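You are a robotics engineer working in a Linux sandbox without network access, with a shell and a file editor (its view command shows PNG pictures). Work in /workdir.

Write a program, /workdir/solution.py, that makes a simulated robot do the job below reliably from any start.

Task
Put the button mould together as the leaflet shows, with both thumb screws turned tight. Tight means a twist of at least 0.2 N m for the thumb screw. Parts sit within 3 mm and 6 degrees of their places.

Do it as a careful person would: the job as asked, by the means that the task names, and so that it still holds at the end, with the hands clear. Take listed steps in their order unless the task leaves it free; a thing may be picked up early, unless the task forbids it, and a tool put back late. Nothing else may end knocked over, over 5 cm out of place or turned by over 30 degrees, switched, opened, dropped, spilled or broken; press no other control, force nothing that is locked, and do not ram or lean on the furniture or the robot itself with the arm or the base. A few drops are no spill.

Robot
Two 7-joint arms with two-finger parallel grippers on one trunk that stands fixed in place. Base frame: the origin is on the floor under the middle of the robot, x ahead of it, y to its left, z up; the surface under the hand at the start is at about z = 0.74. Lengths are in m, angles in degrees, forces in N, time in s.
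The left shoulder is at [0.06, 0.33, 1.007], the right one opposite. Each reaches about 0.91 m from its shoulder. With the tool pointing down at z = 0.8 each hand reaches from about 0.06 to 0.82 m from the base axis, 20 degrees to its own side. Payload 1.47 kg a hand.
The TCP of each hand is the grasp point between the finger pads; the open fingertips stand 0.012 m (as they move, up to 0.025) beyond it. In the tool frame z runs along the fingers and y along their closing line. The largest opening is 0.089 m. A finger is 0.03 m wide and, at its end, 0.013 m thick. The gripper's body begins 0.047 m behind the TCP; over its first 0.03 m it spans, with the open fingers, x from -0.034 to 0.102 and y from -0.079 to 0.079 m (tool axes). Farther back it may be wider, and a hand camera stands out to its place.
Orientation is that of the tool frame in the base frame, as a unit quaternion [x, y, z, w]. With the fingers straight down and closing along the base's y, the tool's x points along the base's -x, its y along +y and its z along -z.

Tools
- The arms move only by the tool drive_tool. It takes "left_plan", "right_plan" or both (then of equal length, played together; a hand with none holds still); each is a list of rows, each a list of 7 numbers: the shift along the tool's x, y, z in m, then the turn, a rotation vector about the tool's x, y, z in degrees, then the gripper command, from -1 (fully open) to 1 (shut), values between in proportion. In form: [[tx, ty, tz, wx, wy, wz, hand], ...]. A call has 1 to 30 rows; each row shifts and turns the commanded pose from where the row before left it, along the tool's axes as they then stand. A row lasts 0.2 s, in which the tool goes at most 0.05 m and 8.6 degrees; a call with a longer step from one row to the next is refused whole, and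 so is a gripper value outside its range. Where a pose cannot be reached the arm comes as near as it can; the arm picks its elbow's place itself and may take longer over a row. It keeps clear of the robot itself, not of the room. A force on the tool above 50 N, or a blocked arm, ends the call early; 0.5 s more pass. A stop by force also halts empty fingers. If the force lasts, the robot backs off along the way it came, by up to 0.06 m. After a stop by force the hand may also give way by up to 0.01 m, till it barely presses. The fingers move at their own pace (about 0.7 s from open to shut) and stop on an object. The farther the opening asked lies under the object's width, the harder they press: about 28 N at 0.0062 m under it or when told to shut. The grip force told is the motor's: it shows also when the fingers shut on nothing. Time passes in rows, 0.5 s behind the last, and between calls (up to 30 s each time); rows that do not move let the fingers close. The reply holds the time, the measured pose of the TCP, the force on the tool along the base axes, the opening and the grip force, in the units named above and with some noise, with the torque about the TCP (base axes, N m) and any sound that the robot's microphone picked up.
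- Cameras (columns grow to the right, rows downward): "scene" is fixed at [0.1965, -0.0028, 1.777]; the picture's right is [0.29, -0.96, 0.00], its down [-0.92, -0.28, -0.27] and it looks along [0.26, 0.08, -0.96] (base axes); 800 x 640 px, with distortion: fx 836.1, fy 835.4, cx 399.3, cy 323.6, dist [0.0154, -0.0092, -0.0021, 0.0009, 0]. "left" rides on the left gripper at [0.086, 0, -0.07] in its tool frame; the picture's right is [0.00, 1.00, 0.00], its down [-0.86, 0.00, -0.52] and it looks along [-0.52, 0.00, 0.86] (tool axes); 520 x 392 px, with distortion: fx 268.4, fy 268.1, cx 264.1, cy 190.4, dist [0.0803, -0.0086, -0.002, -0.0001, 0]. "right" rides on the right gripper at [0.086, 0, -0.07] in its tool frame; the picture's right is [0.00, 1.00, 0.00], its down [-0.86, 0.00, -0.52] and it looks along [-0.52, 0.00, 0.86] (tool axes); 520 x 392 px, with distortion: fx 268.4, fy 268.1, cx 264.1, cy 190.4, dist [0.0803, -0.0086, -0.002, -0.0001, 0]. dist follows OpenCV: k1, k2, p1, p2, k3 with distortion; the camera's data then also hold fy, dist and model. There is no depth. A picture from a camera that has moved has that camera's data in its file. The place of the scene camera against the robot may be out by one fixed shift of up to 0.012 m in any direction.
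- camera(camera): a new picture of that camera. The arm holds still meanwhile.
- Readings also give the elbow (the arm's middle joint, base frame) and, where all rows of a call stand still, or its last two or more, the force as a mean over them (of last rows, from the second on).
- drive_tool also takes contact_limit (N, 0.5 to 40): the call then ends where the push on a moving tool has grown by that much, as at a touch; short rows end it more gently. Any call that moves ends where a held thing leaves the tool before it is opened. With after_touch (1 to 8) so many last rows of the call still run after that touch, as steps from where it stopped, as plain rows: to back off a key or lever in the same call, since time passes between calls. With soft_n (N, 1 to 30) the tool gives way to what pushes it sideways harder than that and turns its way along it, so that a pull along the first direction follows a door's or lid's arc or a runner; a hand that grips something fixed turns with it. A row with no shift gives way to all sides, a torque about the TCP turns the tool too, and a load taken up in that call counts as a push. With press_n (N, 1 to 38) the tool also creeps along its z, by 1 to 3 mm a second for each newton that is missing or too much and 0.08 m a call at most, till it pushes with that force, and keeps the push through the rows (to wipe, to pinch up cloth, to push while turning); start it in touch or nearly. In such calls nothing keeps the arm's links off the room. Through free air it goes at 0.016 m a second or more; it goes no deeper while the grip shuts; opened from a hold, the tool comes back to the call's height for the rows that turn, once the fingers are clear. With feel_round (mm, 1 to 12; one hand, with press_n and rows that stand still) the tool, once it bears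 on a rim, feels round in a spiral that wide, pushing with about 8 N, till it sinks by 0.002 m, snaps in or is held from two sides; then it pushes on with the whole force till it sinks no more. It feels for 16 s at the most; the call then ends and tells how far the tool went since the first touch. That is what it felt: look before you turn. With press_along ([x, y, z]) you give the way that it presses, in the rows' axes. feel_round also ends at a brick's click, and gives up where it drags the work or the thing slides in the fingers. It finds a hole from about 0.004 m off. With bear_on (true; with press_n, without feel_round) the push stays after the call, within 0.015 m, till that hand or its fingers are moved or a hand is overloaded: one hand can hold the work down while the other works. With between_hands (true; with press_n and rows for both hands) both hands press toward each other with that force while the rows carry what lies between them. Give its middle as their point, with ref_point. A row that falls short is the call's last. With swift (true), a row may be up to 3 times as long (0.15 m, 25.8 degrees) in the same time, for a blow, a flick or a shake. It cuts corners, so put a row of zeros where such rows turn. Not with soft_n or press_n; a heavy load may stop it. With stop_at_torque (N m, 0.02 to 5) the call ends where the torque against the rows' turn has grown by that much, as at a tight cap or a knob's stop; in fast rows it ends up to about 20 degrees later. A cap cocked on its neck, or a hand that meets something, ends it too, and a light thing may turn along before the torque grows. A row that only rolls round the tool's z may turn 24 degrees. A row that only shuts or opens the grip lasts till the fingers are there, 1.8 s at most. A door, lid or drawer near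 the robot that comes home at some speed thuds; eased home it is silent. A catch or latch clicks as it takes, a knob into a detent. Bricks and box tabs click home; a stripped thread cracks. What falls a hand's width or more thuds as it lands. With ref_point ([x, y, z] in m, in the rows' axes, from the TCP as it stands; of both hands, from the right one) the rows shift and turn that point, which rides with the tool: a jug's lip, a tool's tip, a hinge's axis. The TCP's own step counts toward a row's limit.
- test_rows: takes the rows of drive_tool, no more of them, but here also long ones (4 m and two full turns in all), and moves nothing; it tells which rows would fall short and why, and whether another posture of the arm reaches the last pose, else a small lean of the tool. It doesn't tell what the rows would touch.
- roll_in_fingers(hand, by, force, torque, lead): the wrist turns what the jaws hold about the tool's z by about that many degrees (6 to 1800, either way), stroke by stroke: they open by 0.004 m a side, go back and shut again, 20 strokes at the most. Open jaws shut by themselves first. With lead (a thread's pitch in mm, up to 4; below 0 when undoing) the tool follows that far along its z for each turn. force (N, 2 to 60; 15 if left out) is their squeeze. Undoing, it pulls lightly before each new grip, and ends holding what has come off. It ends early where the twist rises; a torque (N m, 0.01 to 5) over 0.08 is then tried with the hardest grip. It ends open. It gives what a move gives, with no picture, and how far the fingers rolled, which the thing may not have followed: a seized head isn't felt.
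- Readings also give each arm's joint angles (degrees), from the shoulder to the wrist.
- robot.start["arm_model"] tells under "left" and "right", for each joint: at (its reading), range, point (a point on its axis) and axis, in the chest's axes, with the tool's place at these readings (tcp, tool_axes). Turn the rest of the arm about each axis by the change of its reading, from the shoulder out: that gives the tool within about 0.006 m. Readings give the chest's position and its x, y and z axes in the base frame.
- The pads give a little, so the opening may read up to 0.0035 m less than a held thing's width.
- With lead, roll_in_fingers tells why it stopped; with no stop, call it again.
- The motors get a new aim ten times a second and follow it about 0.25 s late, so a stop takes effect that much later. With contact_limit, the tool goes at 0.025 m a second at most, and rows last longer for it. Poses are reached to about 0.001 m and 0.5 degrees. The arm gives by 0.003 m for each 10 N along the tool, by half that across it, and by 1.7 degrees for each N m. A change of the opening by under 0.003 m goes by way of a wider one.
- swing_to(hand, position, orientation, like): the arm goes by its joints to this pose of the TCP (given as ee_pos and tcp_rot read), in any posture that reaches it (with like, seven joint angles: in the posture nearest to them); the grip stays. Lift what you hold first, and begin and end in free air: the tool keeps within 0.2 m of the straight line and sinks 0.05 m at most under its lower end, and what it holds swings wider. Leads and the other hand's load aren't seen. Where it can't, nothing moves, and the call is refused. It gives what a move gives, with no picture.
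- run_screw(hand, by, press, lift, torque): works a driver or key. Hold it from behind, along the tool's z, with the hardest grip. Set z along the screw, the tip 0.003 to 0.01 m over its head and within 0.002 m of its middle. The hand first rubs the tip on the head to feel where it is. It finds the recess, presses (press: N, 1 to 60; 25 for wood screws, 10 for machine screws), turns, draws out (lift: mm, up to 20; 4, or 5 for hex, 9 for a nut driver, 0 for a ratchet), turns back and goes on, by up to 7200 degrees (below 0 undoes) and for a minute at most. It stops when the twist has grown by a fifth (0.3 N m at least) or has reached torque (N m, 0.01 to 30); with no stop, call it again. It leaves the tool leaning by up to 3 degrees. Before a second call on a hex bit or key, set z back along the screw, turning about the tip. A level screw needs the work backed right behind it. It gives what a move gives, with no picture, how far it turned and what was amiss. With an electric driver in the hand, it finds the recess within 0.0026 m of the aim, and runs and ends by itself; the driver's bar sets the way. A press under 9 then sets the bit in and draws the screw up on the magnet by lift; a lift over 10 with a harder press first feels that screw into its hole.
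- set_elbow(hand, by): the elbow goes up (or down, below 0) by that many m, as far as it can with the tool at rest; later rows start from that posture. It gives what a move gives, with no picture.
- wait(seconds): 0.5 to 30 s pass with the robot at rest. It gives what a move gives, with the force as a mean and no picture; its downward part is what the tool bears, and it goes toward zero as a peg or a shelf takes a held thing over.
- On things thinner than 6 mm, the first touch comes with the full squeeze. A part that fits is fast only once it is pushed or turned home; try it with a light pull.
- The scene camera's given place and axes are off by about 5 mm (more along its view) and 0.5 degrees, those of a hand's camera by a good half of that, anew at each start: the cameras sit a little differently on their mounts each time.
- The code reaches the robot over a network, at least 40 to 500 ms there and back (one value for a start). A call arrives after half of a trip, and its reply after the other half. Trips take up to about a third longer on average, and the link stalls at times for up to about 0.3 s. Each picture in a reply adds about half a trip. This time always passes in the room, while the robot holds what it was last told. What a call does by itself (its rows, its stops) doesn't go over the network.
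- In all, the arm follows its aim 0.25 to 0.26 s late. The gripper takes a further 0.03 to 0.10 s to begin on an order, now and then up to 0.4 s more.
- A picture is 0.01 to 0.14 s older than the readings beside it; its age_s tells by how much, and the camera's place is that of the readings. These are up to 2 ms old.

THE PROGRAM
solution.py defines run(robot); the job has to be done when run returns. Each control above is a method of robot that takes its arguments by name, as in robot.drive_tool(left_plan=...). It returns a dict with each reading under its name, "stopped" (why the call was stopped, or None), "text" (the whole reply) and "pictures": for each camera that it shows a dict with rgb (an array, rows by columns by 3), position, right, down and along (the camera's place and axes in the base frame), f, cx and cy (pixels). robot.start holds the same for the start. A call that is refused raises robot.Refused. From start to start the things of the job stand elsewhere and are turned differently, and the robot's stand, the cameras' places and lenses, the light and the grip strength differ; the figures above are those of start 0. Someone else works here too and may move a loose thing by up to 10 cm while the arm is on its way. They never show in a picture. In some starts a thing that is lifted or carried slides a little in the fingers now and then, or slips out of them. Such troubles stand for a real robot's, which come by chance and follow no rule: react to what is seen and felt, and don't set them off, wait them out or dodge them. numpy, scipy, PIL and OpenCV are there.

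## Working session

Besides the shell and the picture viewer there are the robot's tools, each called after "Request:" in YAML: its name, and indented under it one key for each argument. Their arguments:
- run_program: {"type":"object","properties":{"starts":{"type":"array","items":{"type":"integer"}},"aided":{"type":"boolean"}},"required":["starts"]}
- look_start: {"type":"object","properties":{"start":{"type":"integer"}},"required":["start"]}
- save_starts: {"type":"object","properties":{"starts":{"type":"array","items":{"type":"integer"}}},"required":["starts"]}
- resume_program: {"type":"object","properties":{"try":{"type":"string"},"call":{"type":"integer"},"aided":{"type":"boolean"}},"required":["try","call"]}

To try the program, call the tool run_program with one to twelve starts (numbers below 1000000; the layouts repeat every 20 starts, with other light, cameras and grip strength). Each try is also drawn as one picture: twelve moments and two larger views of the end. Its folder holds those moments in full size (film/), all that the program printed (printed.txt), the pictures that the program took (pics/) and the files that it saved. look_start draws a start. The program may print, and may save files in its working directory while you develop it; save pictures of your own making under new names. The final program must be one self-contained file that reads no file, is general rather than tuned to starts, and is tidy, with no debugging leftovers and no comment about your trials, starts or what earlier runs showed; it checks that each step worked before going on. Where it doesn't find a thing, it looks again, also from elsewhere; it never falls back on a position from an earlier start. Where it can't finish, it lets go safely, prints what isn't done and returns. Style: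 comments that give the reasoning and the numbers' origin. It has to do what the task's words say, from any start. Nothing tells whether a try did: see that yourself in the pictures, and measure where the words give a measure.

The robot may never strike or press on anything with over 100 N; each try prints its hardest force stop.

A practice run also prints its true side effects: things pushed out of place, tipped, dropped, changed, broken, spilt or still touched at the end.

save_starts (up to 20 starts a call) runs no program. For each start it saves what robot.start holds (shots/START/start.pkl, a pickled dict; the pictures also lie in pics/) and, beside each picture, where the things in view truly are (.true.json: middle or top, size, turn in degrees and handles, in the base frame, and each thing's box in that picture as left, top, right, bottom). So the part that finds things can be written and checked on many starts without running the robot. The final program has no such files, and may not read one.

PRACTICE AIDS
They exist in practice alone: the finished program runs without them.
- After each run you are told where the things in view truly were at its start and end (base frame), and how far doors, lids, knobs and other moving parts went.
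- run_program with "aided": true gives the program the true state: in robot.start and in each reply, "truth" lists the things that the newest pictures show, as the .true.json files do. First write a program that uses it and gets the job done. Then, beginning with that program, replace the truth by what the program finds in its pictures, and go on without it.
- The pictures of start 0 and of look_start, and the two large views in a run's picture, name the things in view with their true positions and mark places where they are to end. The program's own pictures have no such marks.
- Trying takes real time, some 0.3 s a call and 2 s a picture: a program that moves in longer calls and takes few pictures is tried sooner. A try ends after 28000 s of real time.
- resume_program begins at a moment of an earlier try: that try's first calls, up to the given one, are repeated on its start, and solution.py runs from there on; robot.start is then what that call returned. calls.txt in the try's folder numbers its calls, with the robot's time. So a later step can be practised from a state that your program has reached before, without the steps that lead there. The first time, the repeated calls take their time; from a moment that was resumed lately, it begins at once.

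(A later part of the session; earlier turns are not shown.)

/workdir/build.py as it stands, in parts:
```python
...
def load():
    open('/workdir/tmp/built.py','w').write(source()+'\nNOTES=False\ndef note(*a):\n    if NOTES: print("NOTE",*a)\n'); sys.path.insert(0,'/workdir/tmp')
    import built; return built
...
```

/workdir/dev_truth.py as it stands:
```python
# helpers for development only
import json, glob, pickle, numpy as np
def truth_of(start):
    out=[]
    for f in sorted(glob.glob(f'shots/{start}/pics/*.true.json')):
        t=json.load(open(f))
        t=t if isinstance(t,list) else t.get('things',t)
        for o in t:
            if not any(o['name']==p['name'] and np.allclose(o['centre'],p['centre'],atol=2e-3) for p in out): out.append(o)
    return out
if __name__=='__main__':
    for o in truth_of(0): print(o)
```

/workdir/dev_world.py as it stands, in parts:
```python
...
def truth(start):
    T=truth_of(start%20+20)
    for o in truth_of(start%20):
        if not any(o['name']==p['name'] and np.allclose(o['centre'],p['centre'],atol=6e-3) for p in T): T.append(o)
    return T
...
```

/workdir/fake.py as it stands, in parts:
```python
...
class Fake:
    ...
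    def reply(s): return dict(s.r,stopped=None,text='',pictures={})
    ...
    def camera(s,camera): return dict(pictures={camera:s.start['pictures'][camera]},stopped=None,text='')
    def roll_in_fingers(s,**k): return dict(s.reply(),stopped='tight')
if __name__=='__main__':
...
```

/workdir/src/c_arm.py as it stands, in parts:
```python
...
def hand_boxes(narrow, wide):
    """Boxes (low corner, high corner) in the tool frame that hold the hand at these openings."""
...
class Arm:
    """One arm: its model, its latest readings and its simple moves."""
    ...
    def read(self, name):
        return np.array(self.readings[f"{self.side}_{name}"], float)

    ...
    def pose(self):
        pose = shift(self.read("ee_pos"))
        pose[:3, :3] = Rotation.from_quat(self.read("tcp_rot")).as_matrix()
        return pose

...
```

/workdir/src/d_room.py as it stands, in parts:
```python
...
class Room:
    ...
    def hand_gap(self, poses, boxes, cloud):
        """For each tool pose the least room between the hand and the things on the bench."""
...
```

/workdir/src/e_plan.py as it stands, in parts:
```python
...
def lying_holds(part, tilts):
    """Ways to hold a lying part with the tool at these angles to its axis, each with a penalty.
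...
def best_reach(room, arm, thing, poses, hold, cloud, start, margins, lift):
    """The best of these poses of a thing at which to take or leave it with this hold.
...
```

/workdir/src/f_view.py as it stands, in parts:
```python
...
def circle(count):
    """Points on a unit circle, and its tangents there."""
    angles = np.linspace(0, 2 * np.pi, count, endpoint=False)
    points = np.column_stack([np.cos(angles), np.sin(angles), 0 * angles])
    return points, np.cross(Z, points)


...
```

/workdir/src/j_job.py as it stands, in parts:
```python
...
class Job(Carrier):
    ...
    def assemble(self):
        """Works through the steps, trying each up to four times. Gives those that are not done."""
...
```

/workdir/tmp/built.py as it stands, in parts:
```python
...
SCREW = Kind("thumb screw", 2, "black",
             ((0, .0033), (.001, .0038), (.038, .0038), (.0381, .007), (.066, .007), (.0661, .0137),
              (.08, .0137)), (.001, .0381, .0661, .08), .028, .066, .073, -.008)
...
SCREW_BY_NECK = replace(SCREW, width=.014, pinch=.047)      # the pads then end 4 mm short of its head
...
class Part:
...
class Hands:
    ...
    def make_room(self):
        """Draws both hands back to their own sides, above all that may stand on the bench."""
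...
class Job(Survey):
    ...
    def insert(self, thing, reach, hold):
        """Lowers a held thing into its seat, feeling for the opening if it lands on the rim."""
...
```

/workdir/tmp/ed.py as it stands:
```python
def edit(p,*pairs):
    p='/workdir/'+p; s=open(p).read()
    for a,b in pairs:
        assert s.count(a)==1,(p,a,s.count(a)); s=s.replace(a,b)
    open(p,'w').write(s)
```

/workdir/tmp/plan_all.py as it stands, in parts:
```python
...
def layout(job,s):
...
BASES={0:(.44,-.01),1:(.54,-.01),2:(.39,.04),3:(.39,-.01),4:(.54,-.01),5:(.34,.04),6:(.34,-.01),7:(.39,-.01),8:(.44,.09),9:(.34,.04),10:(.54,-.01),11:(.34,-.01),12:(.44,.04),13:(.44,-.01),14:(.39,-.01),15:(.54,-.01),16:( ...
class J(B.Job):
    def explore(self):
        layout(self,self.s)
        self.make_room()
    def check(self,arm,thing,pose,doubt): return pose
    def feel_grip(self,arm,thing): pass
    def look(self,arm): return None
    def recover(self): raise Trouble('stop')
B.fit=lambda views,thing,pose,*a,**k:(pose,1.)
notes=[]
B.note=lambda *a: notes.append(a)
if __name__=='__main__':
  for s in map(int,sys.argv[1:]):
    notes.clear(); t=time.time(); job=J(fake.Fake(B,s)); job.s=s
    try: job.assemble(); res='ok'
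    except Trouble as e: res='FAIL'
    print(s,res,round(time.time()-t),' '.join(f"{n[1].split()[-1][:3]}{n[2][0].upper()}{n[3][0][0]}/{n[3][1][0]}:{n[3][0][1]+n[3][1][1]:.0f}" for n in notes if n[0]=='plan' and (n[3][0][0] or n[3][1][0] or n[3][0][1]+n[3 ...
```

```bash
cd /workdir; ls runs/013_start0 runs/013_start0/film | head -40; cat runs/013_start0/printed.txt; grep -n "roll_in" runs/013_start0/trace.txt; python3 - <<'E'
import pickle
L=pickle.load(open('runs/013_start0/log.pkl','rb'))
for e in L:
    if e['name']=='roll_in_fingers':
        print({k:v for k,v in e['reply'].items() if k not in('truth','pictures') and not k.startswith(('left_','right_'))}); 
E
```

```text
runs/013_start0:
calls.txt
film
film.png
log.pkl
pics
printed.txt
solution.py
trace.txt

runs/013_start0/film:
00_0s.png
01_27s.png
02_65s.png
03_117s.png
04_146s.png
05_184s.png
06_257s.png
07_318s.png
08_397s.png
09_491s.png
10_824s.png
11_951s.png
The mould is assembled and both thumb screws are tight.
calls 452 sim 951.1 real 1622 cpu 73
528:  #416 roll_in_fingers left t=663.6 [439.8 -75.9 867.5] F [-0.3, 0.1, 0.7] o 0.0414 {'by': 1440, 'lead': 1.25, 'torque': 0.35} |  {'fingers rolled': 1090.0}
529:  #417 roll_in_fingers left t=723.0 [440.1 -75.8 865.1] F [0.0, -0.3, 0.1] o 0.0414 {'by': 1440, 'lead': 1.25, 'torque': 0.35} |  {'fingers rolled': 900.0}
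530:  #418 roll_in_fingers left t=746.3 [439.8 -75.6 864.6] F [-0.4, -0.4, -0.7] o 0.0414 {'by': 1440, 'lead': 1.25, 'torque': 0.35} | the twist at the wrist rose to the torque asked for {'fingers rolled': 47.0}
547:  #432 roll_in_fingers left t=823.7 [439.7  56.2 868.8] F [-0.3, 0.3, -0.6] o 0.0414 {'by': 1440, 'lead': 1.25, 'torque': 0.35} |  {'fingers rolled': 1060.0}
548:  #433 roll_in_fingers left t=884.0 [439.6  56.1 866.1] F [-1.2, 0.3, 0.5] o 0.0414 {'by': 1440, 'lead': 1.25, 'torque': 0.35} |  {'fingers rolled': 900.0}
549:  #434 roll_in_fingers left t=917.5 [439.4  56.2 866.5] F [0.3, -0.4, -0.2] o 0.0415 {'by': 1440, 'lead': 1.25, 'torque': 0.35} | the twist at the wrist rose to the torque asked for {'fingers rolled': 184.0}
565:  #447 roll_in_fingers left t=944.9 [439.6 -75.6 862.7] F [-0.4, 0.4, 0.0] o 0.0427 {'by': 1440, 'lead': 1.25, 'torque': 0.35} | the twist at the wrist rose to the torque asked for {'fingers rolled': 24.0}
{'stopped': None, 'text': 'time: 663.6\nleft_ee_pos: [0.4398, -0.0759, 0.8675]\nleft_tcp_rot: [0.462, 0.887, -0.002, 0.0]\nleft_force: [-0.3, 0.1, 0.7]\nleft_mean force: [-0.01, -0.11, -0.09]\nleft_ft_torque: [0.03, 0.01, -0.01]\nleft_opening: 0.0414\nleft_gripper_force: 0.1\nleft_joint angles: [6.7, 30.5, 46.8, 103.7, -25.9, 57.1, -171.2]\nleft_elbow: [0.2296, 0.2712, 1.2415]\nright_ee_pos: [0.3295, -0.4186, 1.08]\nright_tcp_rot: [1.0, -0.001, 0.007, 0.001]\nright_force: [-0.4, -0.6, -0.1]\nright_mean force: [-0.04, -0.16, 0.07]\nright_ft_torque: [0.01, 0.02, -0.04]\nright_opening: 0.0359\nright_gripper_force: 0.1\nright_joint angles: [-14.9, -38.7, -2.3, 132.1, -1.3, 85.8, -16.5]\nright_elbow: [-0.0788, -0.2954, 1.2693]\nchest position: [-0.0001, 0.0001, 1.0071]\nchest axes: [[1.0, 0.0, 0.0], [0.0, 1.0, 0.0], [0.0, 0.0, 1.0]]\nfingers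 rolled: 1090.0\nstrokes: 7', 'time': 663.6, 'chest position': [-0.0001, 0.0001, 1.0071], 'chest axes': [[1.0, 0.0, 0.0], [0.0, 1.0, 0.0], [0.0, 0.0, 1.0]], 'fingers rolled': 1090.0, 'strokes': 7}
{'stopped': None, 'text': 'time: 723.0\nleft_ee_pos: [0.4401, -0.0758, 0.8651]\nleft_tcp_rot: [0.464, 0.886, -0.002, -0.006]\nleft_force: [0.0, -0.3, 0.1]\nleft_mean force: [-0.05, -0.2, -0.16]\nleft_ft_torque: [0.0, -0.01, 0.04]\nleft_opening: 0.0414\nleft_gripper_force: 0.0\nleft_joint angles: [4.6, 32.6, 49.7, 103.0, -28.2, 58.5, -170.0]\nleft_elbow: [0.2417, 0.2751, 1.2385]\nright_ee_pos: [0.3295, -0.4186, 1.08]\nright_tcp_rot: [1.0, -0.001, 0.007, 0.001]\nright_force: [-0.4, -0.3, 1.1]\nright_mean force: [0.07, 0.18, 0.17]\nright_ft_torque: [0.0, -0.01, -0.02]\nright_opening: 0.0359\nright_gripper_force: 0.0\nright_joint angles: [-14.9, -38.7, -2.3, 132.1, -1.3, 85.8, -16.5]\nright_elbow: [-0.0788, -0.2954, 1.2693]\nchest position: [-0.0001, 0.0001, 1.0071]\nchest axes: [[1.0, 0.0, 0.0], [0.0, 1.0, 0.0], [0.0, 0.0, 1.0]]\nfingers rolled: 900.0\nstrokes: 6', 'time': 723.0, 'chest position': [-0.0001, 0.0001, 1.0071], 'chest axes': [[1.0, 0.0, 0.0], [0.0, 1.0, 0.0], [0.0, 0.0, 1.0]], 'fingers rolled': 900.0, 'strokes': 6}
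{'stopped': 'the twist at the wrist rose to the torque asked for', 'text': 'time: 746.3\nleft_ee_pos: [0.4398, -0.0756, 0.8646]\nleft_tcp_rot: [0.913, -0.409, -0.002, 0.001]\nleft_force: [-0.4, -0.4, -0.7]\nleft_mean force: [0.01, 0.02, -0.06]\nleft_ft_torque: [0.01, 0.02, 0.01]\nleft_opening: 0.0414\nleft_gripper_force: 0.0\nleft_joint angles: [31.0, 23.5, 17.8, 104.8, -8.5, 53.1, 4.2]\nleft_elbow: [0.1923, 0.235, 1.2543]\nright_ee_pos: [0.3295, -0.4186, 1.08]\nright_tcp_rot: [1.0, -0.001, 0.007, 0.001]\nright_force: [-0.7, -0.6, 0.3]\nright_mean force: [0.14, 0.22, -0.05]\nright_ft_torque: [0.02, 0.0, 0.0]\nright_opening: 0.0359\nright_gripper_force: 0.1\nright_joint angles: [-14.9, -38.7, -2.3, 132.1, -1.3, 85.8, -16.5]\nright_elbow: [-0.0788, -0.2954, 1.2693]\nchest position: [-0.0001, 0.0001, 1.0071]\nchest axes: [[1.0, 0.0, 0.0], [0.0, 1.0, 0.0], [0.0, 0.0, 1.0]]\nfingers rolled: 47.0\nstrokes: 2\nstopped: the twist at the wrist rose to the torque asked for', 'time': 746.3, 'chest position': [-0.0001, 0.0001, 1.0071], 'chest axes': [[1.0, 0.0, 0.0], [0.0, 1.0, 0.0], [0.0, 0.0, 1.0]], 'fingers rolled': 47.0, 'strokes': 2}
{'stopped': None, 'text': 'time: 823.7\nleft_ee_pos: [0.4397, 0.0562, 0.8688]\nleft_tcp_rot: [0.085, 0.996, 0.0, 0.001]\nleft_force: [-0.3, 0.3, -0.6]\nleft_mean force: [-0.06, 0.18, -0.05]\nleft_ft_torque: [0.04, 0.02, 0.01]\nleft_opening: 0.0414\nleft_gripper_force: 0.2\nleft_joint angles: [12.0, 7.6, 24.3, 125.9, -4.4, 47.1, -150.7]\nleft_elbow: [0.1408, 0.2892, 1.2915]\nright_ee_pos: [0.3295, -0.4187, 1.08]\nright_tcp_rot: [1.0, -0.001, 0.007, 0.001]\nright_force: [0.6, -0.2, 0.5]\nright_mean force: [0.03, 0.11, 0.12]\nright_ft_torque: [0.02, -0.02, 0.0]\nright_opening: 0.0359\nright_gripper_force: 0.0\nright_joint angles: [-14.9, -38.7, -2.4,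 132.1, -1.4, 85.8, -16.5]\nright_elbow: [-0.0783, -0.2986, 1.27]\nchest position: [-0.0001, 0.0001, 1.0071]\nchest axes: [[1.0, 0.0, 0.0], [0.0, 1.0, 0.0], [0.0, 0.0, 1.0]]\nfingers rolled: 1060.0\nstrokes: 7', 'time': 823.7, 'chest position': [-0.0001, 0.0001, 1.0071], 'chest axes': [[1.0, 0.0, 0.0], [0.0, 1.0, 0.0], [0.0, 0.0, 1.0]], 'fingers rolled': 1060.0, 'strokes': 7}
{'stopped': None, 'text': 'time: 884.0\nleft_ee_pos: [0.4396, 0.0561, 0.8661]\nleft_tcp_rot: [0.089, 0.996, 0.0, 0.002]\nleft_force: [-1.2, 0.3, 0.5]\nleft_mean force: [-0.35, 0.21, 0.1]\nleft_ft_torque: [0.0, 0.0, -0.03]\nleft_opening: 0.0414\nleft_gripper_force: 0.1\nleft_joint angles: [8.7, 8.2, 27.6, 126.0, -5.3, 46.7, -150.5]\nleft_elbow: [0.1442, 0.2912, 1.2867]\nright_ee_pos: [0.3295, -0.4186, 1.08]\nright_tcp_rot: [1.0, -0.001, 0.007, 0.001]\nright_force: [0.5, 0.0, 0.3]\nright_mean force: [0.11, -0.09, 0.07]\nright_ft_torque: [-0.01, -0.01, 0.02]\nright_opening: 0.0359\nright_gripper_force: 0.2\nright_joint angles: [-14.8, -38.8, -2.4, 132.1, -1.4, 85.8, -16.5]\nright_elbow: [-0.0783, -0.2986, 1.27]\nchest position: [-0.0001, 0.0001, 1.0071]\nchest axes: [[1.0, 0.0, 0.0], [0.0, 1.0, 0.0], [0.0, 0.0, 1.0]]\nfingers rolled: 900.0\nstrokes: 6', 'time': 884.0, 'chest position': [-0.0001, 0.0001, 1.0071], 'chest axes': [[1.0, 0.0, 0.0], [0.0, 1.0, 0.0], [0.0, 0.0, 1.0]], 'fingers rolled': 900.0, 'strokes': 6}
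{'stopped': 'the twist at the wrist rose to the torque asked for', 'text': 'time: 917.5\nleft_ee_pos: [0.4394, 0.0562, 0.8665]\nleft_tcp_rot: [0.974, -0.226, 0.005, -0.001]\nleft_force: [0.3, -0.4, -0.2]\nleft_mean force: [0.08, 0.0, 0.06]\nleft_ft_torque: [0.01, 0.0, 0.0]\nleft_opening: 0.0415\nleft_gripper_force: 0.0\nleft_joint angles: [19.8, 7.3, 16.4, 126.4, -3.2, 46.3, 12.1]\nleft_elbow: [0.138, 0.2866, 1.2938]\nright_ee_pos: [0.3295, -0.4186, 1.08]\nright_tcp_rot: [1.0, -0.001, 0.007, 0.001]\nright_force: [0.6, -1.0, 0.8]\nright_mean force: [-0.01, -0.01, 0.15]\nright_ft_torque: [-0.04, 0.0, 0.02]\nright_opening: 0.0359\nright_gripper_force: 0.0\nright_joint angles: [-14.8, -38.8, -2.4, 132.1, -1.4, 85.8, -16.5]\nright_elbow: [-0.0783, -0.2986, 1.27]\nchest position: [-0.0001, 0.0001, 1.0071]\nchest axes: [[1.0, 0.0, 0.0], [0.0, 1.0, 0.0], [0.0, 0.0, 1.0]]\nfingers rolled: 184.0\nstrokes: 4\nstopped: the twist at the wrist rose to the torque asked for', 'time': 917.5, 'chest position': [-0.0001, 0.0001, 1.0071], 'chest axes': [[1.0, 0.0, 0.0], [0.0, 1.0, 0.0], [0.0, 0.0, 1.0]], 'fingers rolled': 184.0, 'strokes': 4}
{'stopped': 'the twist at the wrist rose to the torque asked for', 'text': 'time: 944.9\nleft_ee_pos: [0.4396, -0.0756, 0.8627]\nleft_tcp_rot: [0.863, -0.505, 0.002, -0.001]\nleft_force: [-0.4, 0.4, 0.0]\nleft_mean force: [0.02, 0.07, -0.1]\nleft_ft_torque: [0.0, 0.04, -0.05]\nleft_opening: 0.0427\nleft_gripper_force: 0.1\nleft_joint angles: [41.1, 22.6, 6.5, 105.3, -3.3, 52.1, -11.6]\nleft_elbow: [0.1763, 0.2217, 1.2563]\nright_ee_pos: [0.3295, -0.4186, 1.08]\nright_tcp_rot: [1.0, -0.001, 0.007, 0.001]\nright_force: [-0.3, -0.2, -0.3]\nright_mean force: [-0.17, 0.01, 0.0]\nright_ft_torque: [-0.01, -0.02, 0.02]\nright_opening: 0.0359\nright_gripper_force: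 0.0\nright_joint angles: [-14.8, -38.8, -2.4, 132.1, -1.4, 85.8, -16.5]\nright_elbow: [-0.0783, -0.2986, 1.27]\nchest position: [-0.0001, 0.0001, 1.0071]\nchest axes: [[1.0, 0.0, 0.0], [0.0, 1.0, 0.0], [0.0, 0.0, 1.0]]\nfingers rolled: 24.0\nstrokes: 2\nstopped: the twist at the wrist rose to the torque asked for', 'time': 944.9, 'chest position': [-0.0001, 0.0001, 1.0071], 'chest axes': [[1.0, 0.0, 0.0], [0.0, 1.0, 0.0], [0.0, 0.0, 1.0]], 'fingers rolled': 24.0, 'strokes': 2}
```

View /workdir/start0/pics/000_scene.png

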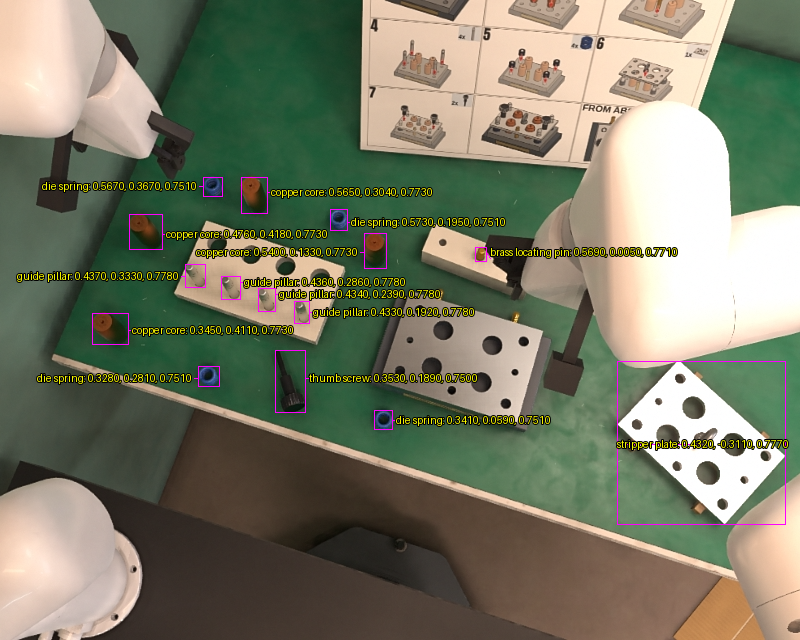

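```bash
cd /workdir; python3 - <<'E'
import sys; sys.path.insert(0,'tmp')
from ed import edit
edit('fake.py',("return dict(s.reply(),stopped='tight')","return dict(s.reply(),stopped='the twist at the wrist rose to the torque asked for')"))
s=open('tmp/plan_all.py').read()
s=s[:s.index('class J(')]+'''class J(B.Job):
    def explore(self):
        layout(self,self.s)
        self.make_room()
    def take_stock(self): pass
    def check(self,arm,thing,pose,doubt): return pose
    def look(self,arm): return 1
    def seen_at(self,views,thing,seat): return seat
B.Arm.holds=lambda s,t:True
B.fit=lambda views,thing,pose,*a,**k:(pose,1.)
notes=[]
B.note=lambda *a: notes.append(a)
if __name__=='__main__':
  for s in map(int,sys.argv[1:]):
    notes.clear(); t=time.time(); job=J(fake.Fake(B,s)); job.s=s
    res=job.assemble()
    print(s,res[:1] or 'ok',round(time.time()-t),' '.join(f"{n[1].split()[-1][:3]}{n[2][0].upper()}{n[3][0][0]}/{n[3][1][0]}:{n[3][0][1]+n[3][1][1]:.0f}" for n in notes if n[0]=='plan' and (n[3][0][0] or n[3][1][0] or n[3][0][1]+n[3][1][1]>3)),flush=True)
'''
open('tmp/plan_all.py','w').write(s)
E
(OMP_NUM_THREADS=1 timeout 560 python3 tmp/plan_all.py 6 9 12 0 1 2 3 4 5 7 > tmp/p0.txt 2>&1 &  sleep 3; OMP_NUM_THREADS=1 timeout 560 python3 tmp/plan_all.py 14 15 16 11 17 8 10 13 18 19 > tmp/p1.txt 2>&1; wait); cat tmp/p0.txt tmp/p1.txt
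```

```text
6 ok 32 scrL15/66:3 scrR15/66:1 scrR15/15:2 corL15/15:1 corL30/30:1 pilL15/15:1 scrR15/66:1 scrL15/66:3
9 ok 41 scrR15/66:1 scrL15/66:3 scrL30/30:5 corL15/15:2 pilL15/15:1 pilL15/15:0 pilL15/15:1 sprL30/30:4 scrL15/66:3 scrR15/66:1
While fitting thumb screw 2: no thumb screw is within reach.
While fitting thumb screw 2: no thumb screw is within reach.
While fitting thumb screw 2: no thumb screw is within reach.
While fitting thumb screw 2: no thumb screw is within reach.
12 ['fitting thumb screw 2'] 372 scrR27/54:2 scrR15/66:2 scrR27/54:2 scrR15/66:2 scrR27/54:2 scrR15/66:2 scrR27/54:2 scrR27/54:2 scrR27/54:2 scrR27/54:2 scrR15/66:1 scrR27/54:2 scrR15/66:3 scrR27/54:2 scrR27/54:2 scrR27/54:2 scrR27/54:2 scrR27/54:2 scrR27/54:2 scrL15/66:2 corL15/15:1 scrL15/66:2 scrR27/54:2 scrR15/66:3 scrR27/54:2 scrR15/66:2 scrR15/66:1 scrR27/54:2 scrR15/66:2 scrR27/54:2 scrR15/66:2 scrR27/54:2 scrR15/66:2 scrR27/54:2 scrR27/54:2 scrR27/54:2 scrR27/54:2 scrR15/66:1 scrR27/54:2 scrR15/66:3 scrR27/54:2 scrR27/54:2 scrR27/54:2 scrR27/54:2 scrR15/66:3 scrR27/54:2 scrR15/66:2 scrR15/66:1 scrR27/54:2 scrR15/66:2 scrR27/54:2 scrR15/66:2 scrR27/54:2 scrR15/66:2 scrR27/54:2 scrR27/54:2 scrR27/54:2 scrR27/54:2 scrR15/66:1 scrR27/54:2 scrR15/66:3 scrR27/54:2 scrR27/54:2 scrR27/54:2 scrR27/54:2 scrR15/66:3 scrR27/54:2 scrR15/66:2 scrR15/66:1 scrR27/54:2 scrR15/66:2 scrR27/54:2 scrR15/66:2 scrR27/54:2 scrR15/66:2 scrR27/54:2 scrR27/54:2 scrR27/54:2 scrR27/54:2 scrR15/66:1 scrR27/54:2 scrR15/66:3 scrR27/54:2 scrR27/54:2 scrR27/54:2 scrR27/54:2 scrR15/66:3 scrR27/54:2 scrR15/66:2 scrR15/66:1 scrR27/54:2 scrR15/66:2 scrR27/54:2 scrR15/66:2 scrR27/54:2 scrR15/66:2 scrR27/54:2 scrR27/54:2 scrR27/54:2 scrR27/54:2 scrR15/66:1 scrR27/54:2 scrR15/66:3 scrR27/54:2 scrR27/54:2 scrR27/54:2
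0 ok 42 scrL27/54:2 scrR27/54:2 corL15/15:2 scrL27/54:2 scrR27/54:2
1 ok 41 scrR27/54:2 scrL27/54:2 sprL15/15:2 scrL27/54:2 scrR27/54:2
14 ok 45 scrR27/54:2 scrR15/15:4 scrR15/66:3 scrL15/15:4 corL15/15:3 corL0/0:4 scrR15/66:3 scrR27/54:2
15 ok 40 scrR27/54:2 scrR27/54:1 corL15/15:0 corL15/15:0 pinL15/15:2 sprL15/15:2 scrR27/54:2 scrR27/54:2
16 ok 32 scrL27/54:2 scrR15/66:2 corL15/15:1 corL15/15:2 sprL15/15:2 scrL27/54:2 scrR15/66:2
11 ok 33 scrL15/66:2 scrR15/66:1 corL15/15:1 sprL0/0:3 scrL15/66:2 scrR15/66:1
17 ok 31 scrL27/54:2 scrR15/66:2 sprL15/15:4 sprL15/15:3 scrR15/66:2 scrL27/54:2
8 ok 29 scrL27/54:3 scrR15/66:2 sprL15/15:2 scrL15/66:2 scrR15/66:2
10 ok 30 scrL27/54:2 scrL27/54:2 corL15/15:2 corL15/15:1 sprL15/15:3 sprL15/15:2 sprL15/15:2 scrL27/54:2 scrL27/54:2
13 ok 34 scrL27/54:2 scrR27/54:2 scrL27/54:2 scrR27/54:2
18 ok 30 scrL27/54:3 scrR15/66:1 scrR30/30:4 corL15/15:1 scrL27/54:3 scrR15/66:1
19 ok 29 scrR15/66:1 scrL27/54:2 corL15/15:1 scrL27/54:2 scrR15/66:1
```

```bash
cd /workdir; ls shots/12 shots/32 shots/32/pics; python3 - <<'E'
import sys; sys.path.insert(0,'/workdir')
from dev_world import *
for o in truth(12): print(o['name'],np.round(o['centre'],3),o.get('yaw'))
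ims=[cv2.resize(cv2.imread(f'shots/{s}/pics/000_scene.png'),None,fx=.9,fy=.9) for s in (12,32)]
cv2.imwrite('tmp/a.png',np.hstack(ims))
E
```

```text
shots/12:
pics
start.pkl

shots/32:
pics
start.pkl

shots/32/pics:
000_left.json
000_left.png
000_left.true.json
000_right.json
000_right.png
000_right.true.json
000_scene.json
000_scene.png
000_scene.true.json
guide pillar [0.42 0.38 0.78] 90.0
copper core [0.49 0.18 0.77] 5.0
die spring [0.53 0.23 0.75] 83.0
guide pillar [0.42 0.33 0.78] 90.0
copper core [0.57 0.37 0.77] -68.0
die spring [0.33 0.09 0.75] 32.0
guide pillar [0.42 0.29 0.78] 90.0
copper core [0.57 0.46 0.77] -72.0
die spring [0.39 0.17 0.75] -72.0
guide pillar [0.42 0.24 0.78] 90.0
copper core [ 0.34 -0.07  0.77] 111.0
die spring [0.36 0.24 0.75] -151.0
brass locating pin [0.6  0.02 0.77] 83.0
stripper plate [ 0.51 -0.2   0.78] -124.0
thumb screw [0.59 0.1  0.75] -49.0
thumb screw [0.58 0.17 0.75] 88.0
```

View /workdir/tmp/a.png

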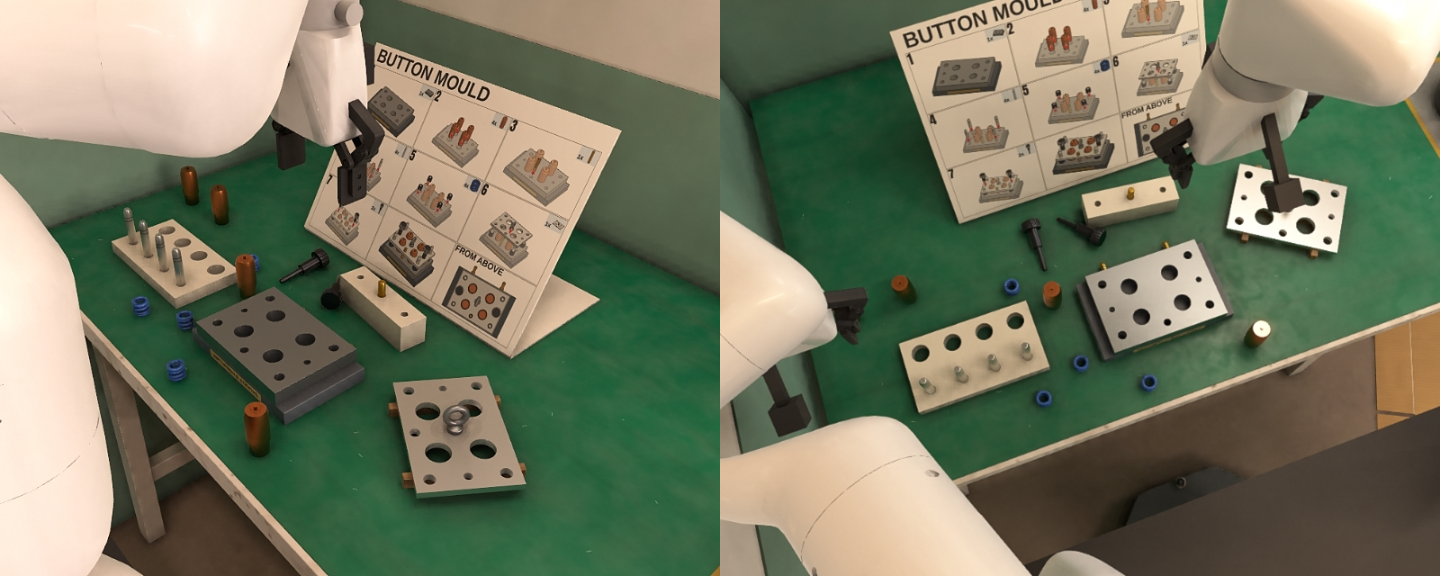

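```bash
cd /workdir; cat > tmp/t30.py <<'E'
import sys; sys.path.insert(0,'/workdir'); sys.path.insert(0,'/workdir/tmp')
from plan_all import *
def top(room,name,extra=(),c=(.5,.05),k=2500,R=.2):
    im=np.full((int(2*R*k),int(2*R*k),3),255,np.uint8)
    def px(p): return np.round(np.c_[(c[1]-p[:,1]+R)*k,(c[0]-p[:,0]+R)*k]).astype(int)
    for pts,col in [(room.cloud(),(0,0,0)),*extra]:
        for p in px(pts): cv2.circle(im,tuple(map(int,p)),1,col,-1)
    cv2.imwrite(name,im)
if __name__=='__main__':
    s=int(sys.argv[1]); job=J(fake.Fake(B,s)); job.s=s; job.explore(); room=job.room
    for sc in [p for p in room.loose if p.kind is SCREW]:
        print(sc.middle,sc.pose[:3,2])
        cloud=room.cloud(sc)
        for kind in (SCREW,SCREW_BY_NECK,replace(SCREW,width=.014,pinch=.04),replace(SCREW,width=.0076,pinch=.022)):
            part=Part(kind,sc.pose)
            tilts=(30,42,54,66,81,96,111,126)
            for (pen,hold),t in zip(lying_holds(part,tilts),np.repeat(tilts,2)):
                low=(sc.pose@hold)[None]
                print(kind.width,kind.pinch,t,round(pen,1),[round(1000*room.hand_gap(low,hand_boxes(kind.width,kind.width+2*m),cloud)[0],1) for m in (.011,.007,.004)],[ (lambda r: r and round(r.cost,1))(best_reach(room,a,kind,sc.pose[None],hold,cloud,a.joints,(.011,.007,.004),.1)) for a in job.arms])
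    top(room,'tmp/a.png')
E
python3 tmp/t30.py 12
```

```text
[0.59 0.1  0.75] [-0.75 -0.65  0.15]
0.028 0.073 30 0.8 [np.float64(0.0), np.float64(0.0), np.float64(0.0)] [None, None]
0.028 0.073 30 0.8 [np.float64(-19.7), np.float64(-19.7), np.float64(-19.7)] [None, None]
0.028 0.073 42 0.0 [np.float64(0.0), np.float64(0.0), np.float64(0.0)] [None, None]
0.028 0.073 42 0.0 [np.float64(0.0), np.float64(0.0), np.float64(0.0)] [None, None]
0.028 0.073 54 0.8 [np.float64(0.0), np.float64(0.0), np.float64(0.0)] [None, None]
0.028 0.073 54 0.8 [np.float64(0.0), np.float64(0.0), np.float64(0.0)] [None, None]
0.028 0.073 66 1.6 [np.float64(0.0), np.float64(0.0), np.float64(0.0)] [None, None]
0.028 0.073 66 1.6 [np.float64(0.0), np.float64(0.0), np.float64(0.0)] [None, None]
0.028 0.073 81 2.6 [np.float64(0.0), np.float64(0.0), np.float64(0.0)] [None, None]
0.028 0.073 81 2.6 [np.float64(0.0), np.float64(0.0), np.float64(0.0)] [None, None]
0.028 0.073 96 3.6 [np.float64(0.0), np.float64(0.0), np.float64(0.0)] [None, None]
0.028 0.073 96 3.6 [np.float64(0.0), np.float64(0.0), np.float64(0.0)] [None, None]
0.028 0.073 111 4.6 [np.float64(0.0), np.float64(0.0), np.float64(0.0)] [None, None]
0.028 0.073 111 4.6 [np.float64(0.0), np.float64(0.0), np.float64(0.0)] [None, None]
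0.028 0.073 126 5.6 [np.float64(-3.5), np.float64(-3.5), np.float64(-3.5)] [None, None]
0.028 0.073 126 5.6 [np.float64(0.0), np.float64(0.0), np.float64(0.0)] [None, None]
0.014 0.047 30 1.2 [np.float64(0.0), np.float64(0.0), np.float64(0.0)] [None, None]
0.014 0.047 30 1.2 [np.float64(-17.0), np.float64(-17.0), np.float64(-17.0)] [None, None]
0.014 0.047 42 0.7 [np.float64(0.0), np.float64(0.0), np.float64(0.0)] [None, None]
0.014 0.047 42 0.7 [np.float64(0.0), np.float64(0.0), np.float64(0.0)] [None, None]
0.014 0.047 54 1.4 [np.float64(0.0), np.float64(0.0), np.float64(0.0)] [None, None]
0.014 0.047 54 1.4 [np.float64(0.0), np.float64(0.0), np.float64(0.0)] [None, None]
0.014 0.047 66 1.7 [np.float64(0.0), np.float64(0.0), np.float64(0.0)] [None, None]
0.014 0.047 66 1.7 [np.float64(0.0), np.float64(0.0), np.float64(0.0)] [None, None]
0.014 0.047 81 2.6 [np.float64(0.0), np.float64(0.0), np.float64(0.0)] [None, None]
0.014 0.047 81 2.6 [np.float64(0.0), np.float64(0.0), np.float64(0.0)] [None, None]
0.014 0.047 96 3.6 [np.float64(0.0), np.float64(0.0), np.float64(0.0)] [None, None]
0.014 0.047 96 3.6 [np.float64(0.0), np.float64(0.0), np.float64(0.0)] [None, None]
0.014 0.047 111 4.6 [np.float64(0.0), np.float64(0.0), np.float64(0.0)] [None, None]
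0.014 0.047 111 4.6 [np.float64(0.0), np.float64(0.0), np.float64(0.0)] [None, None]
0.014 0.047 126 6.2 [np.float64(-1.0), np.float64(-1.0), np.float64(-1.0)] [None, None]
0.014 0.047 126 6.2 [np.float64(0.0), np.float64(0.0), np.float64(0.0)] [None, None]
0.014 0.04 30 1.2 [np.float64(0.0), np.float64(0.0), np.float64(0.0)] [None, None]
0.014 0.04 30 1.2 [np.float64(-18.0), np.float64(-18.0), np.float64(-18.0)] [None, None]
0.014 0.04 42 0.7 [np.float64(0.0), np.float64(0.0), np.float64(0.0)] [None, None]
0.014 0.04 42 0.7 [np.float64(0.0), np.float64(0.0), np.float64(0.0)] [None, None]
0.014 0.04 54 1.4 [np.float64(0.0), np.float64(0.0), np.float64(0.0)] [None, None]
0.014 0.04 54 1.4 [np.float64(0.0), np.float64(0.0), np.float64(0.0)] [None, None]
0.014 0.04 66 1.7 [np.float64(0.0), np.float64(0.0), np.float64(0.0)] [None, None]
0.014 0.04 66 1.7 [np.float64(0.0), np.float64(0.0), np.float64(0.0)] [None, None]
0.014 0.04 81 2.6 [np.float64(0.0), np.float64(0.0), np.float64(0.0)] [None, None]
0.014 0.04 81 2.6 [np.float64(0.0), np.float64(0.0), np.float64(0.0)] [None, None]
0.014 0.04 96 3.6 [np.float64(0.0), np.float64(0.0), np.float64(0.0)] [None, None]
0.014 0.04 96 3.6 [np.float64(0.0), np.float64(0.0), np.float64(0.0)] [None, None]
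0.014 0.04 111 4.6 [np.float64(0.0), np.float64(0.0), np.float64(0.0)] [None, None]
0.014 0.04 111 4.6 [np.float64(0.0), np.float64(0.0), np.float64(0.0)] [None, None]
0.014 0.04 126 6.2 [np.float64(-2.0), np.float64(-2.0), np.float64(-2.0)] [None, None]
0.014 0.04 126 6.2 [np.float64(0.0), np.float64(0.0), np.float64(0.0)] [None, None]
0.0076 0.022 30 2.3 [np.float64(0.0), np.float64(0.0), np.float64(0.0)] [None, None]
0.0076 0.022 30 2.3 [np.float64(-17.4), np.float64(-17.4), np.float64(-17.4)] [None, None]
0.0076 0.022 42 1.7 [np.float64(0.0), np.float64(0.0), np.float64(0.0)] [None, None]
0.0076 0.022 42 1.7 [np.float64(0.0), np.float64(0.0), np.float64(0.0)] [None, None]
0.0076 0.022 54 2.4 [np.float64(0.0), np.float64(0.0), np.float64(0.0)] [None, None]
0.0076 0.022 54 2.4 [np.float64(0.0), np.float64(0.0), np.float64(0.0)] [None, None]
0.0076 0.022 66 3.0 [np.float64(0.1), np.float64(1.0), np.float64(3.1)] [np.float64(2.9), np.float64(2.7)]
0.0076 0.022 66 3.0 [np.float64(0.1), np.float64(1.0), np.float64(3.1)] [np.float64(2.9), np.float64(3.7)]
0.0076 0.022 81 2.7 [np.float64(2.1), np.float64(4.8), np.float64(6.5)] [np.float64(1.2), None]
0.0076 0.022 81 2.7 [np.float64(2.1), np.float64(4.8), np.float64(6.5)] [np.float64(1.4), None]
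0.0076 0.022 96 3.6 [np.float64(0.0), np.float64(0.0), np.float64(0.7)] [None, None]
0.0076 0.022 96 3.6 [np.float64(0.0), np.float64(0.0), np.float64(0.7)] [None, None]
0.0076 0.022 111 5.9 [np.float64(0.0), np.float64(0.0), np.float64(0.1)] [None, None]
0.0076 0.022 111 5.9 [np.float64(0.0), np.float64(0.0), np.float64(0.1)] [None, None]
0.0076 0.022 126 7.2 [np.float64(-1.6), np.float64(-1.6), np.float64(-1.6)] [None, None]
0.0076 0.022 126 7.2 [np.float64(0.0), np.float64(0.3), np.float64(0.3)] [None, None]
[0.58 0.17 0.75] [ 0.99 -0.03  0.15]
0.028 0.073 30 0.8 [np.float64(4.6), np.float64(5.7), np.float64(5.7)] [None, None]
0.028 0.073 30 0.8 [np.float64(-19.7), np.float64(-19.7), np.float64(-19.7)] [None, None]
0.028 0.073 42 0.0 [np.float64(6.5), np.float64(6.5), np.float64(6.5)] [None, None]
0.028 0.073 42 0.0 [np.float64(6.5), np.float64(6.5), np.float64(6.5)] [None, None]
0.028 0.073 54 0.8 [np.float64(7.2), np.float64(7.2), np.float64(7.2)] [None, None]
0.028 0.073 54 0.8 [np.float64(7.2), np.float64(7.2), np.float64(7.2)] [None, None]
0.028 0.073 66 1.6 [np.float64(8.0), np.float64(8.2), np.float64(8.2)] [np.float64(0.8), None]
0.028 0.073 66 1.6 [np.float64(8.0), np.float64(8.2), np.float64(8.2)] [None, None]
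0.028 0.073 81 2.6 [np.float64(7.5), np.float64(8.7), np.float64(8.7)] [np.float64(0.6), None]
0.028 0.073 81 2.6 [np.float64(7.5), np.float64(8.7), np.float64(8.7)] [np.float64(1.4), None]
0.028 0.073 96 3.6 [np.float64(0.0), np.float64(0.0), np.float64(0.0)] [None, None]
0.028 0.073 96 3.6 [np.float64(4.6), np.float64(4.6), np.float64(4.6)] [np.float64(1.0), np.float64(1.8)]
0.028 0.073 111 4.6 [np.float64(0.0), np.float64(0.0), np.float64(0.0)] [None, None]
0.028 0.073 111 4.6 [np.float64(5.0), np.float64(5.0), np.float64(5.0)] [np.float64(1.9), np.float64(2.1)]
0.028 0.073 126 5.6 [np.float64(-3.5), np.float64(-3.5), np.float64(-3.5)] [None, None]
0.028 0.073 126 5.6 [np.float64(6.1), np.float64(6.1), np.float64(6.1)] [None, None]
0.014 0.047 30 1.2 [np.float64(8.3), np.float64(8.3), np.float64(8.3)] [None, None]
0.014 0.047 30 1.2 [np.float64(-17.0), np.float64(-17.0), np.float64(-17.0)] [None, None]
0.014 0.047 42 0.7 [np.float64(8.7), np.float64(8.7), np.float64(8.7)] [None, None]
0.014 0.047 42 0.7 [np.float64(8.7), np.float64(8.7), np.float64(8.7)] [None, None]
0.014 0.047 54 1.4 [np.float64(9.0), np.float64(9.0), np.float64(9.0)] [np.float64(1.1), None]
0.014 0.047 54 1.4 [np.float64(9.0), np.float64(9.0), np.float64(9.0)] [None, None]
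0.014 0.047 66 1.7 [np.float64(9.5), np.float64(9.5), np.float64(9.5)] [np.float64(0.7), None]
0.014 0.047 66 1.7 [np.float64(9.5), np.float64(9.5), np.float64(9.5)] [np.float64(1.3), None]
0.014 0.047 81 2.6 [np.float64(10.9), np.float64(10.9), np.float64(10.9)] [np.float64(0.6), None]
0.014 0.047 81 2.6 [np.float64(10.9), np.float64(10.9), np.float64(10.9)] [np.float64(0.3), None]
0.014 0.047 96 3.6 [np.float64(1.9), np.float64(1.9), np.float64(1.9)] [np.float64(2.7), np.float64(2.9)]
0.014 0.047 96 3.6 [np.float64(6.6), np.float64(6.6), np.float64(6.6)] [np.float64(0.4), np.float64(0.8)]
0.014 0.047 111 4.6 [np.float64(0.0), np.float64(0.0), np.float64(0.0)] [None, None]
0.014 0.047 111 4.6 [np.float64(7.9), np.float64(7.9), np.float64(7.9)] [np.float64(1.2), None]
0.014 0.047 126 6.2 [np.float64(-1.0), np.float64(-1.0), np.float64(-1.0)] [None, None]
0.014 0.047 126 6.2 [np.float64(2.5), np.float64(2.5), np.float64(2.5)] [None, None]
0.014 0.04 30 1.2 [np.float64(7.3), np.float64(7.3), np.float64(7.3)] [None, None]
0.014 0.04 30 1.2 [np.float64(-18.0), np.float64(-18.0), np.float64(-18.0)] [None, None]
0.014 0.04 42 0.7 [np.float64(7.6), np.float64(7.6), np.float64(7.6)] [None, None]
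0.014 0.04 42 0.7 [np.float64(7.6), np.float64(7.6), np.float64(7.6)] [None, None]
0.014 0.04 54 1.4 [np.float64(8.0), np.float64(8.0), np.float64(8.0)] [np.float64(1.1), None]
0.014 0.04 54 1.4 [np.float64(8.0), np.float64(8.0), np.float64(8.0)] [None, None]
0.014 0.04 66 1.7 [np.float64(8.4), np.float64(8.4), np.float64(8.4)] [np.float64(0.7), None]
0.014 0.04 66 1.7 [np.float64(8.4), np.float64(8.4), np.float64(8.4)] [np.float64(1.0), None]
0.014 0.04 81 2.6 [np.float64(9.9), np.float64(9.9), np.float64(9.9)] [np.float64(0.6), None]
0.014 0.04 81 2.6 [np.float64(9.9), np.float64(9.9), np.float64(9.9)] [np.float64(0.3), None]
0.014 0.04 96 3.6 [np.float64(2.7), np.float64(2.7), np.float64(2.7)] [np.float64(2.3), np.float64(2.6)]
0.014 0.04 96 3.6 [np.float64(5.6), np.float64(5.6), np.float64(5.6)] [np.float64(0.6), np.float64(1.0)]
0.014 0.04 111 4.6 [np.float64(0.0), np.float64(0.0), np.float64(0.0)] [None, None]
0.014 0.04 111 4.6 [np.float64(6.9), np.float64(6.9), np.float64(6.9)] [np.float64(1.3), None]
0.014 0.04 126 6.2 [np.float64(-2.0), np.float64(-2.0), np.float64(-2.0)] [None, None]
0.014 0.04 126 6.2 [np.float64(0.0), np.float64(0.0), np.float64(0.0)] [None, None]
0.0076 0.022 30 2.3 [np.float64(8.0), np.float64(7.9), np.float64(7.9)] [None, None]
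0.0076 0.022 30 2.3 [np.float64(-17.4), np.float64(-17.4), np.float64(-17.4)] [None, None]
0.0076 0.022 42 1.7 [np.float64(8.2), np.float64(8.0), np.float64(8.0)] [None, None]
0.0076 0.022 42 1.7 [np.float64(8.2), np.float64(8.0), np.float64(8.0)] [None, None]
0.0076 0.022 54 2.4 [np.float64(8.3), np.float64(8.1), np.float64(8.1)] [np.float64(1.0), None]
0.0076 0.022 54 2.4 [np.float64(8.3), np.float64(8.1), np.float64(8.1)] [np.float64(1.0), None]
0.0076 0.022 66 3.0 [np.float64(8.5), np.float64(8.3), np.float64(8.3)] [np.float64(0.7), None]
0.0076 0.022 66 3.0 [np.float64(8.5), np.float64(8.3), np.float64(8.3)] [np.float64(0.3), None]
0.0076 0.022 81 2.7 [np.float64(9.1), np.float64(8.9), np.float64(8.9)] [np.float64(0.6), None]
0.0076 0.022 81 2.7 [np.float64(9.1), np.float64(8.9), np.float64(8.9)] [np.float64(0.3), None]
0.0076 0.022 96 3.6 [np.float64(6.8), np.float64(6.6), np.float64(6.6)] [np.float64(0.7), np.float64(1.1)]
0.0076 0.022 96 3.6 [np.float64(6.8), np.float64(6.6), np.float64(6.6)] [np.float64(0.4), np.float64(1.1)]
0.0076 0.022 111 5.9 [np.float64(0.0), np.float64(0.0), np.float64(0.0)] [None, None]
0.0076 0.022 111 5.9 [np.float64(5.0), np.float64(5.0), np.float64(5.0)] [np.float64(1.8), None]
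0.0076 0.022 126 7.2 [np.float64(-1.6), np.float64(-1.6), np.float64(-1.6)] [None, None]
0.0076 0.022 126 7.2 [np.float64(0.0), np.float64(0.0), np.float64(0.0)] [None, None]
```

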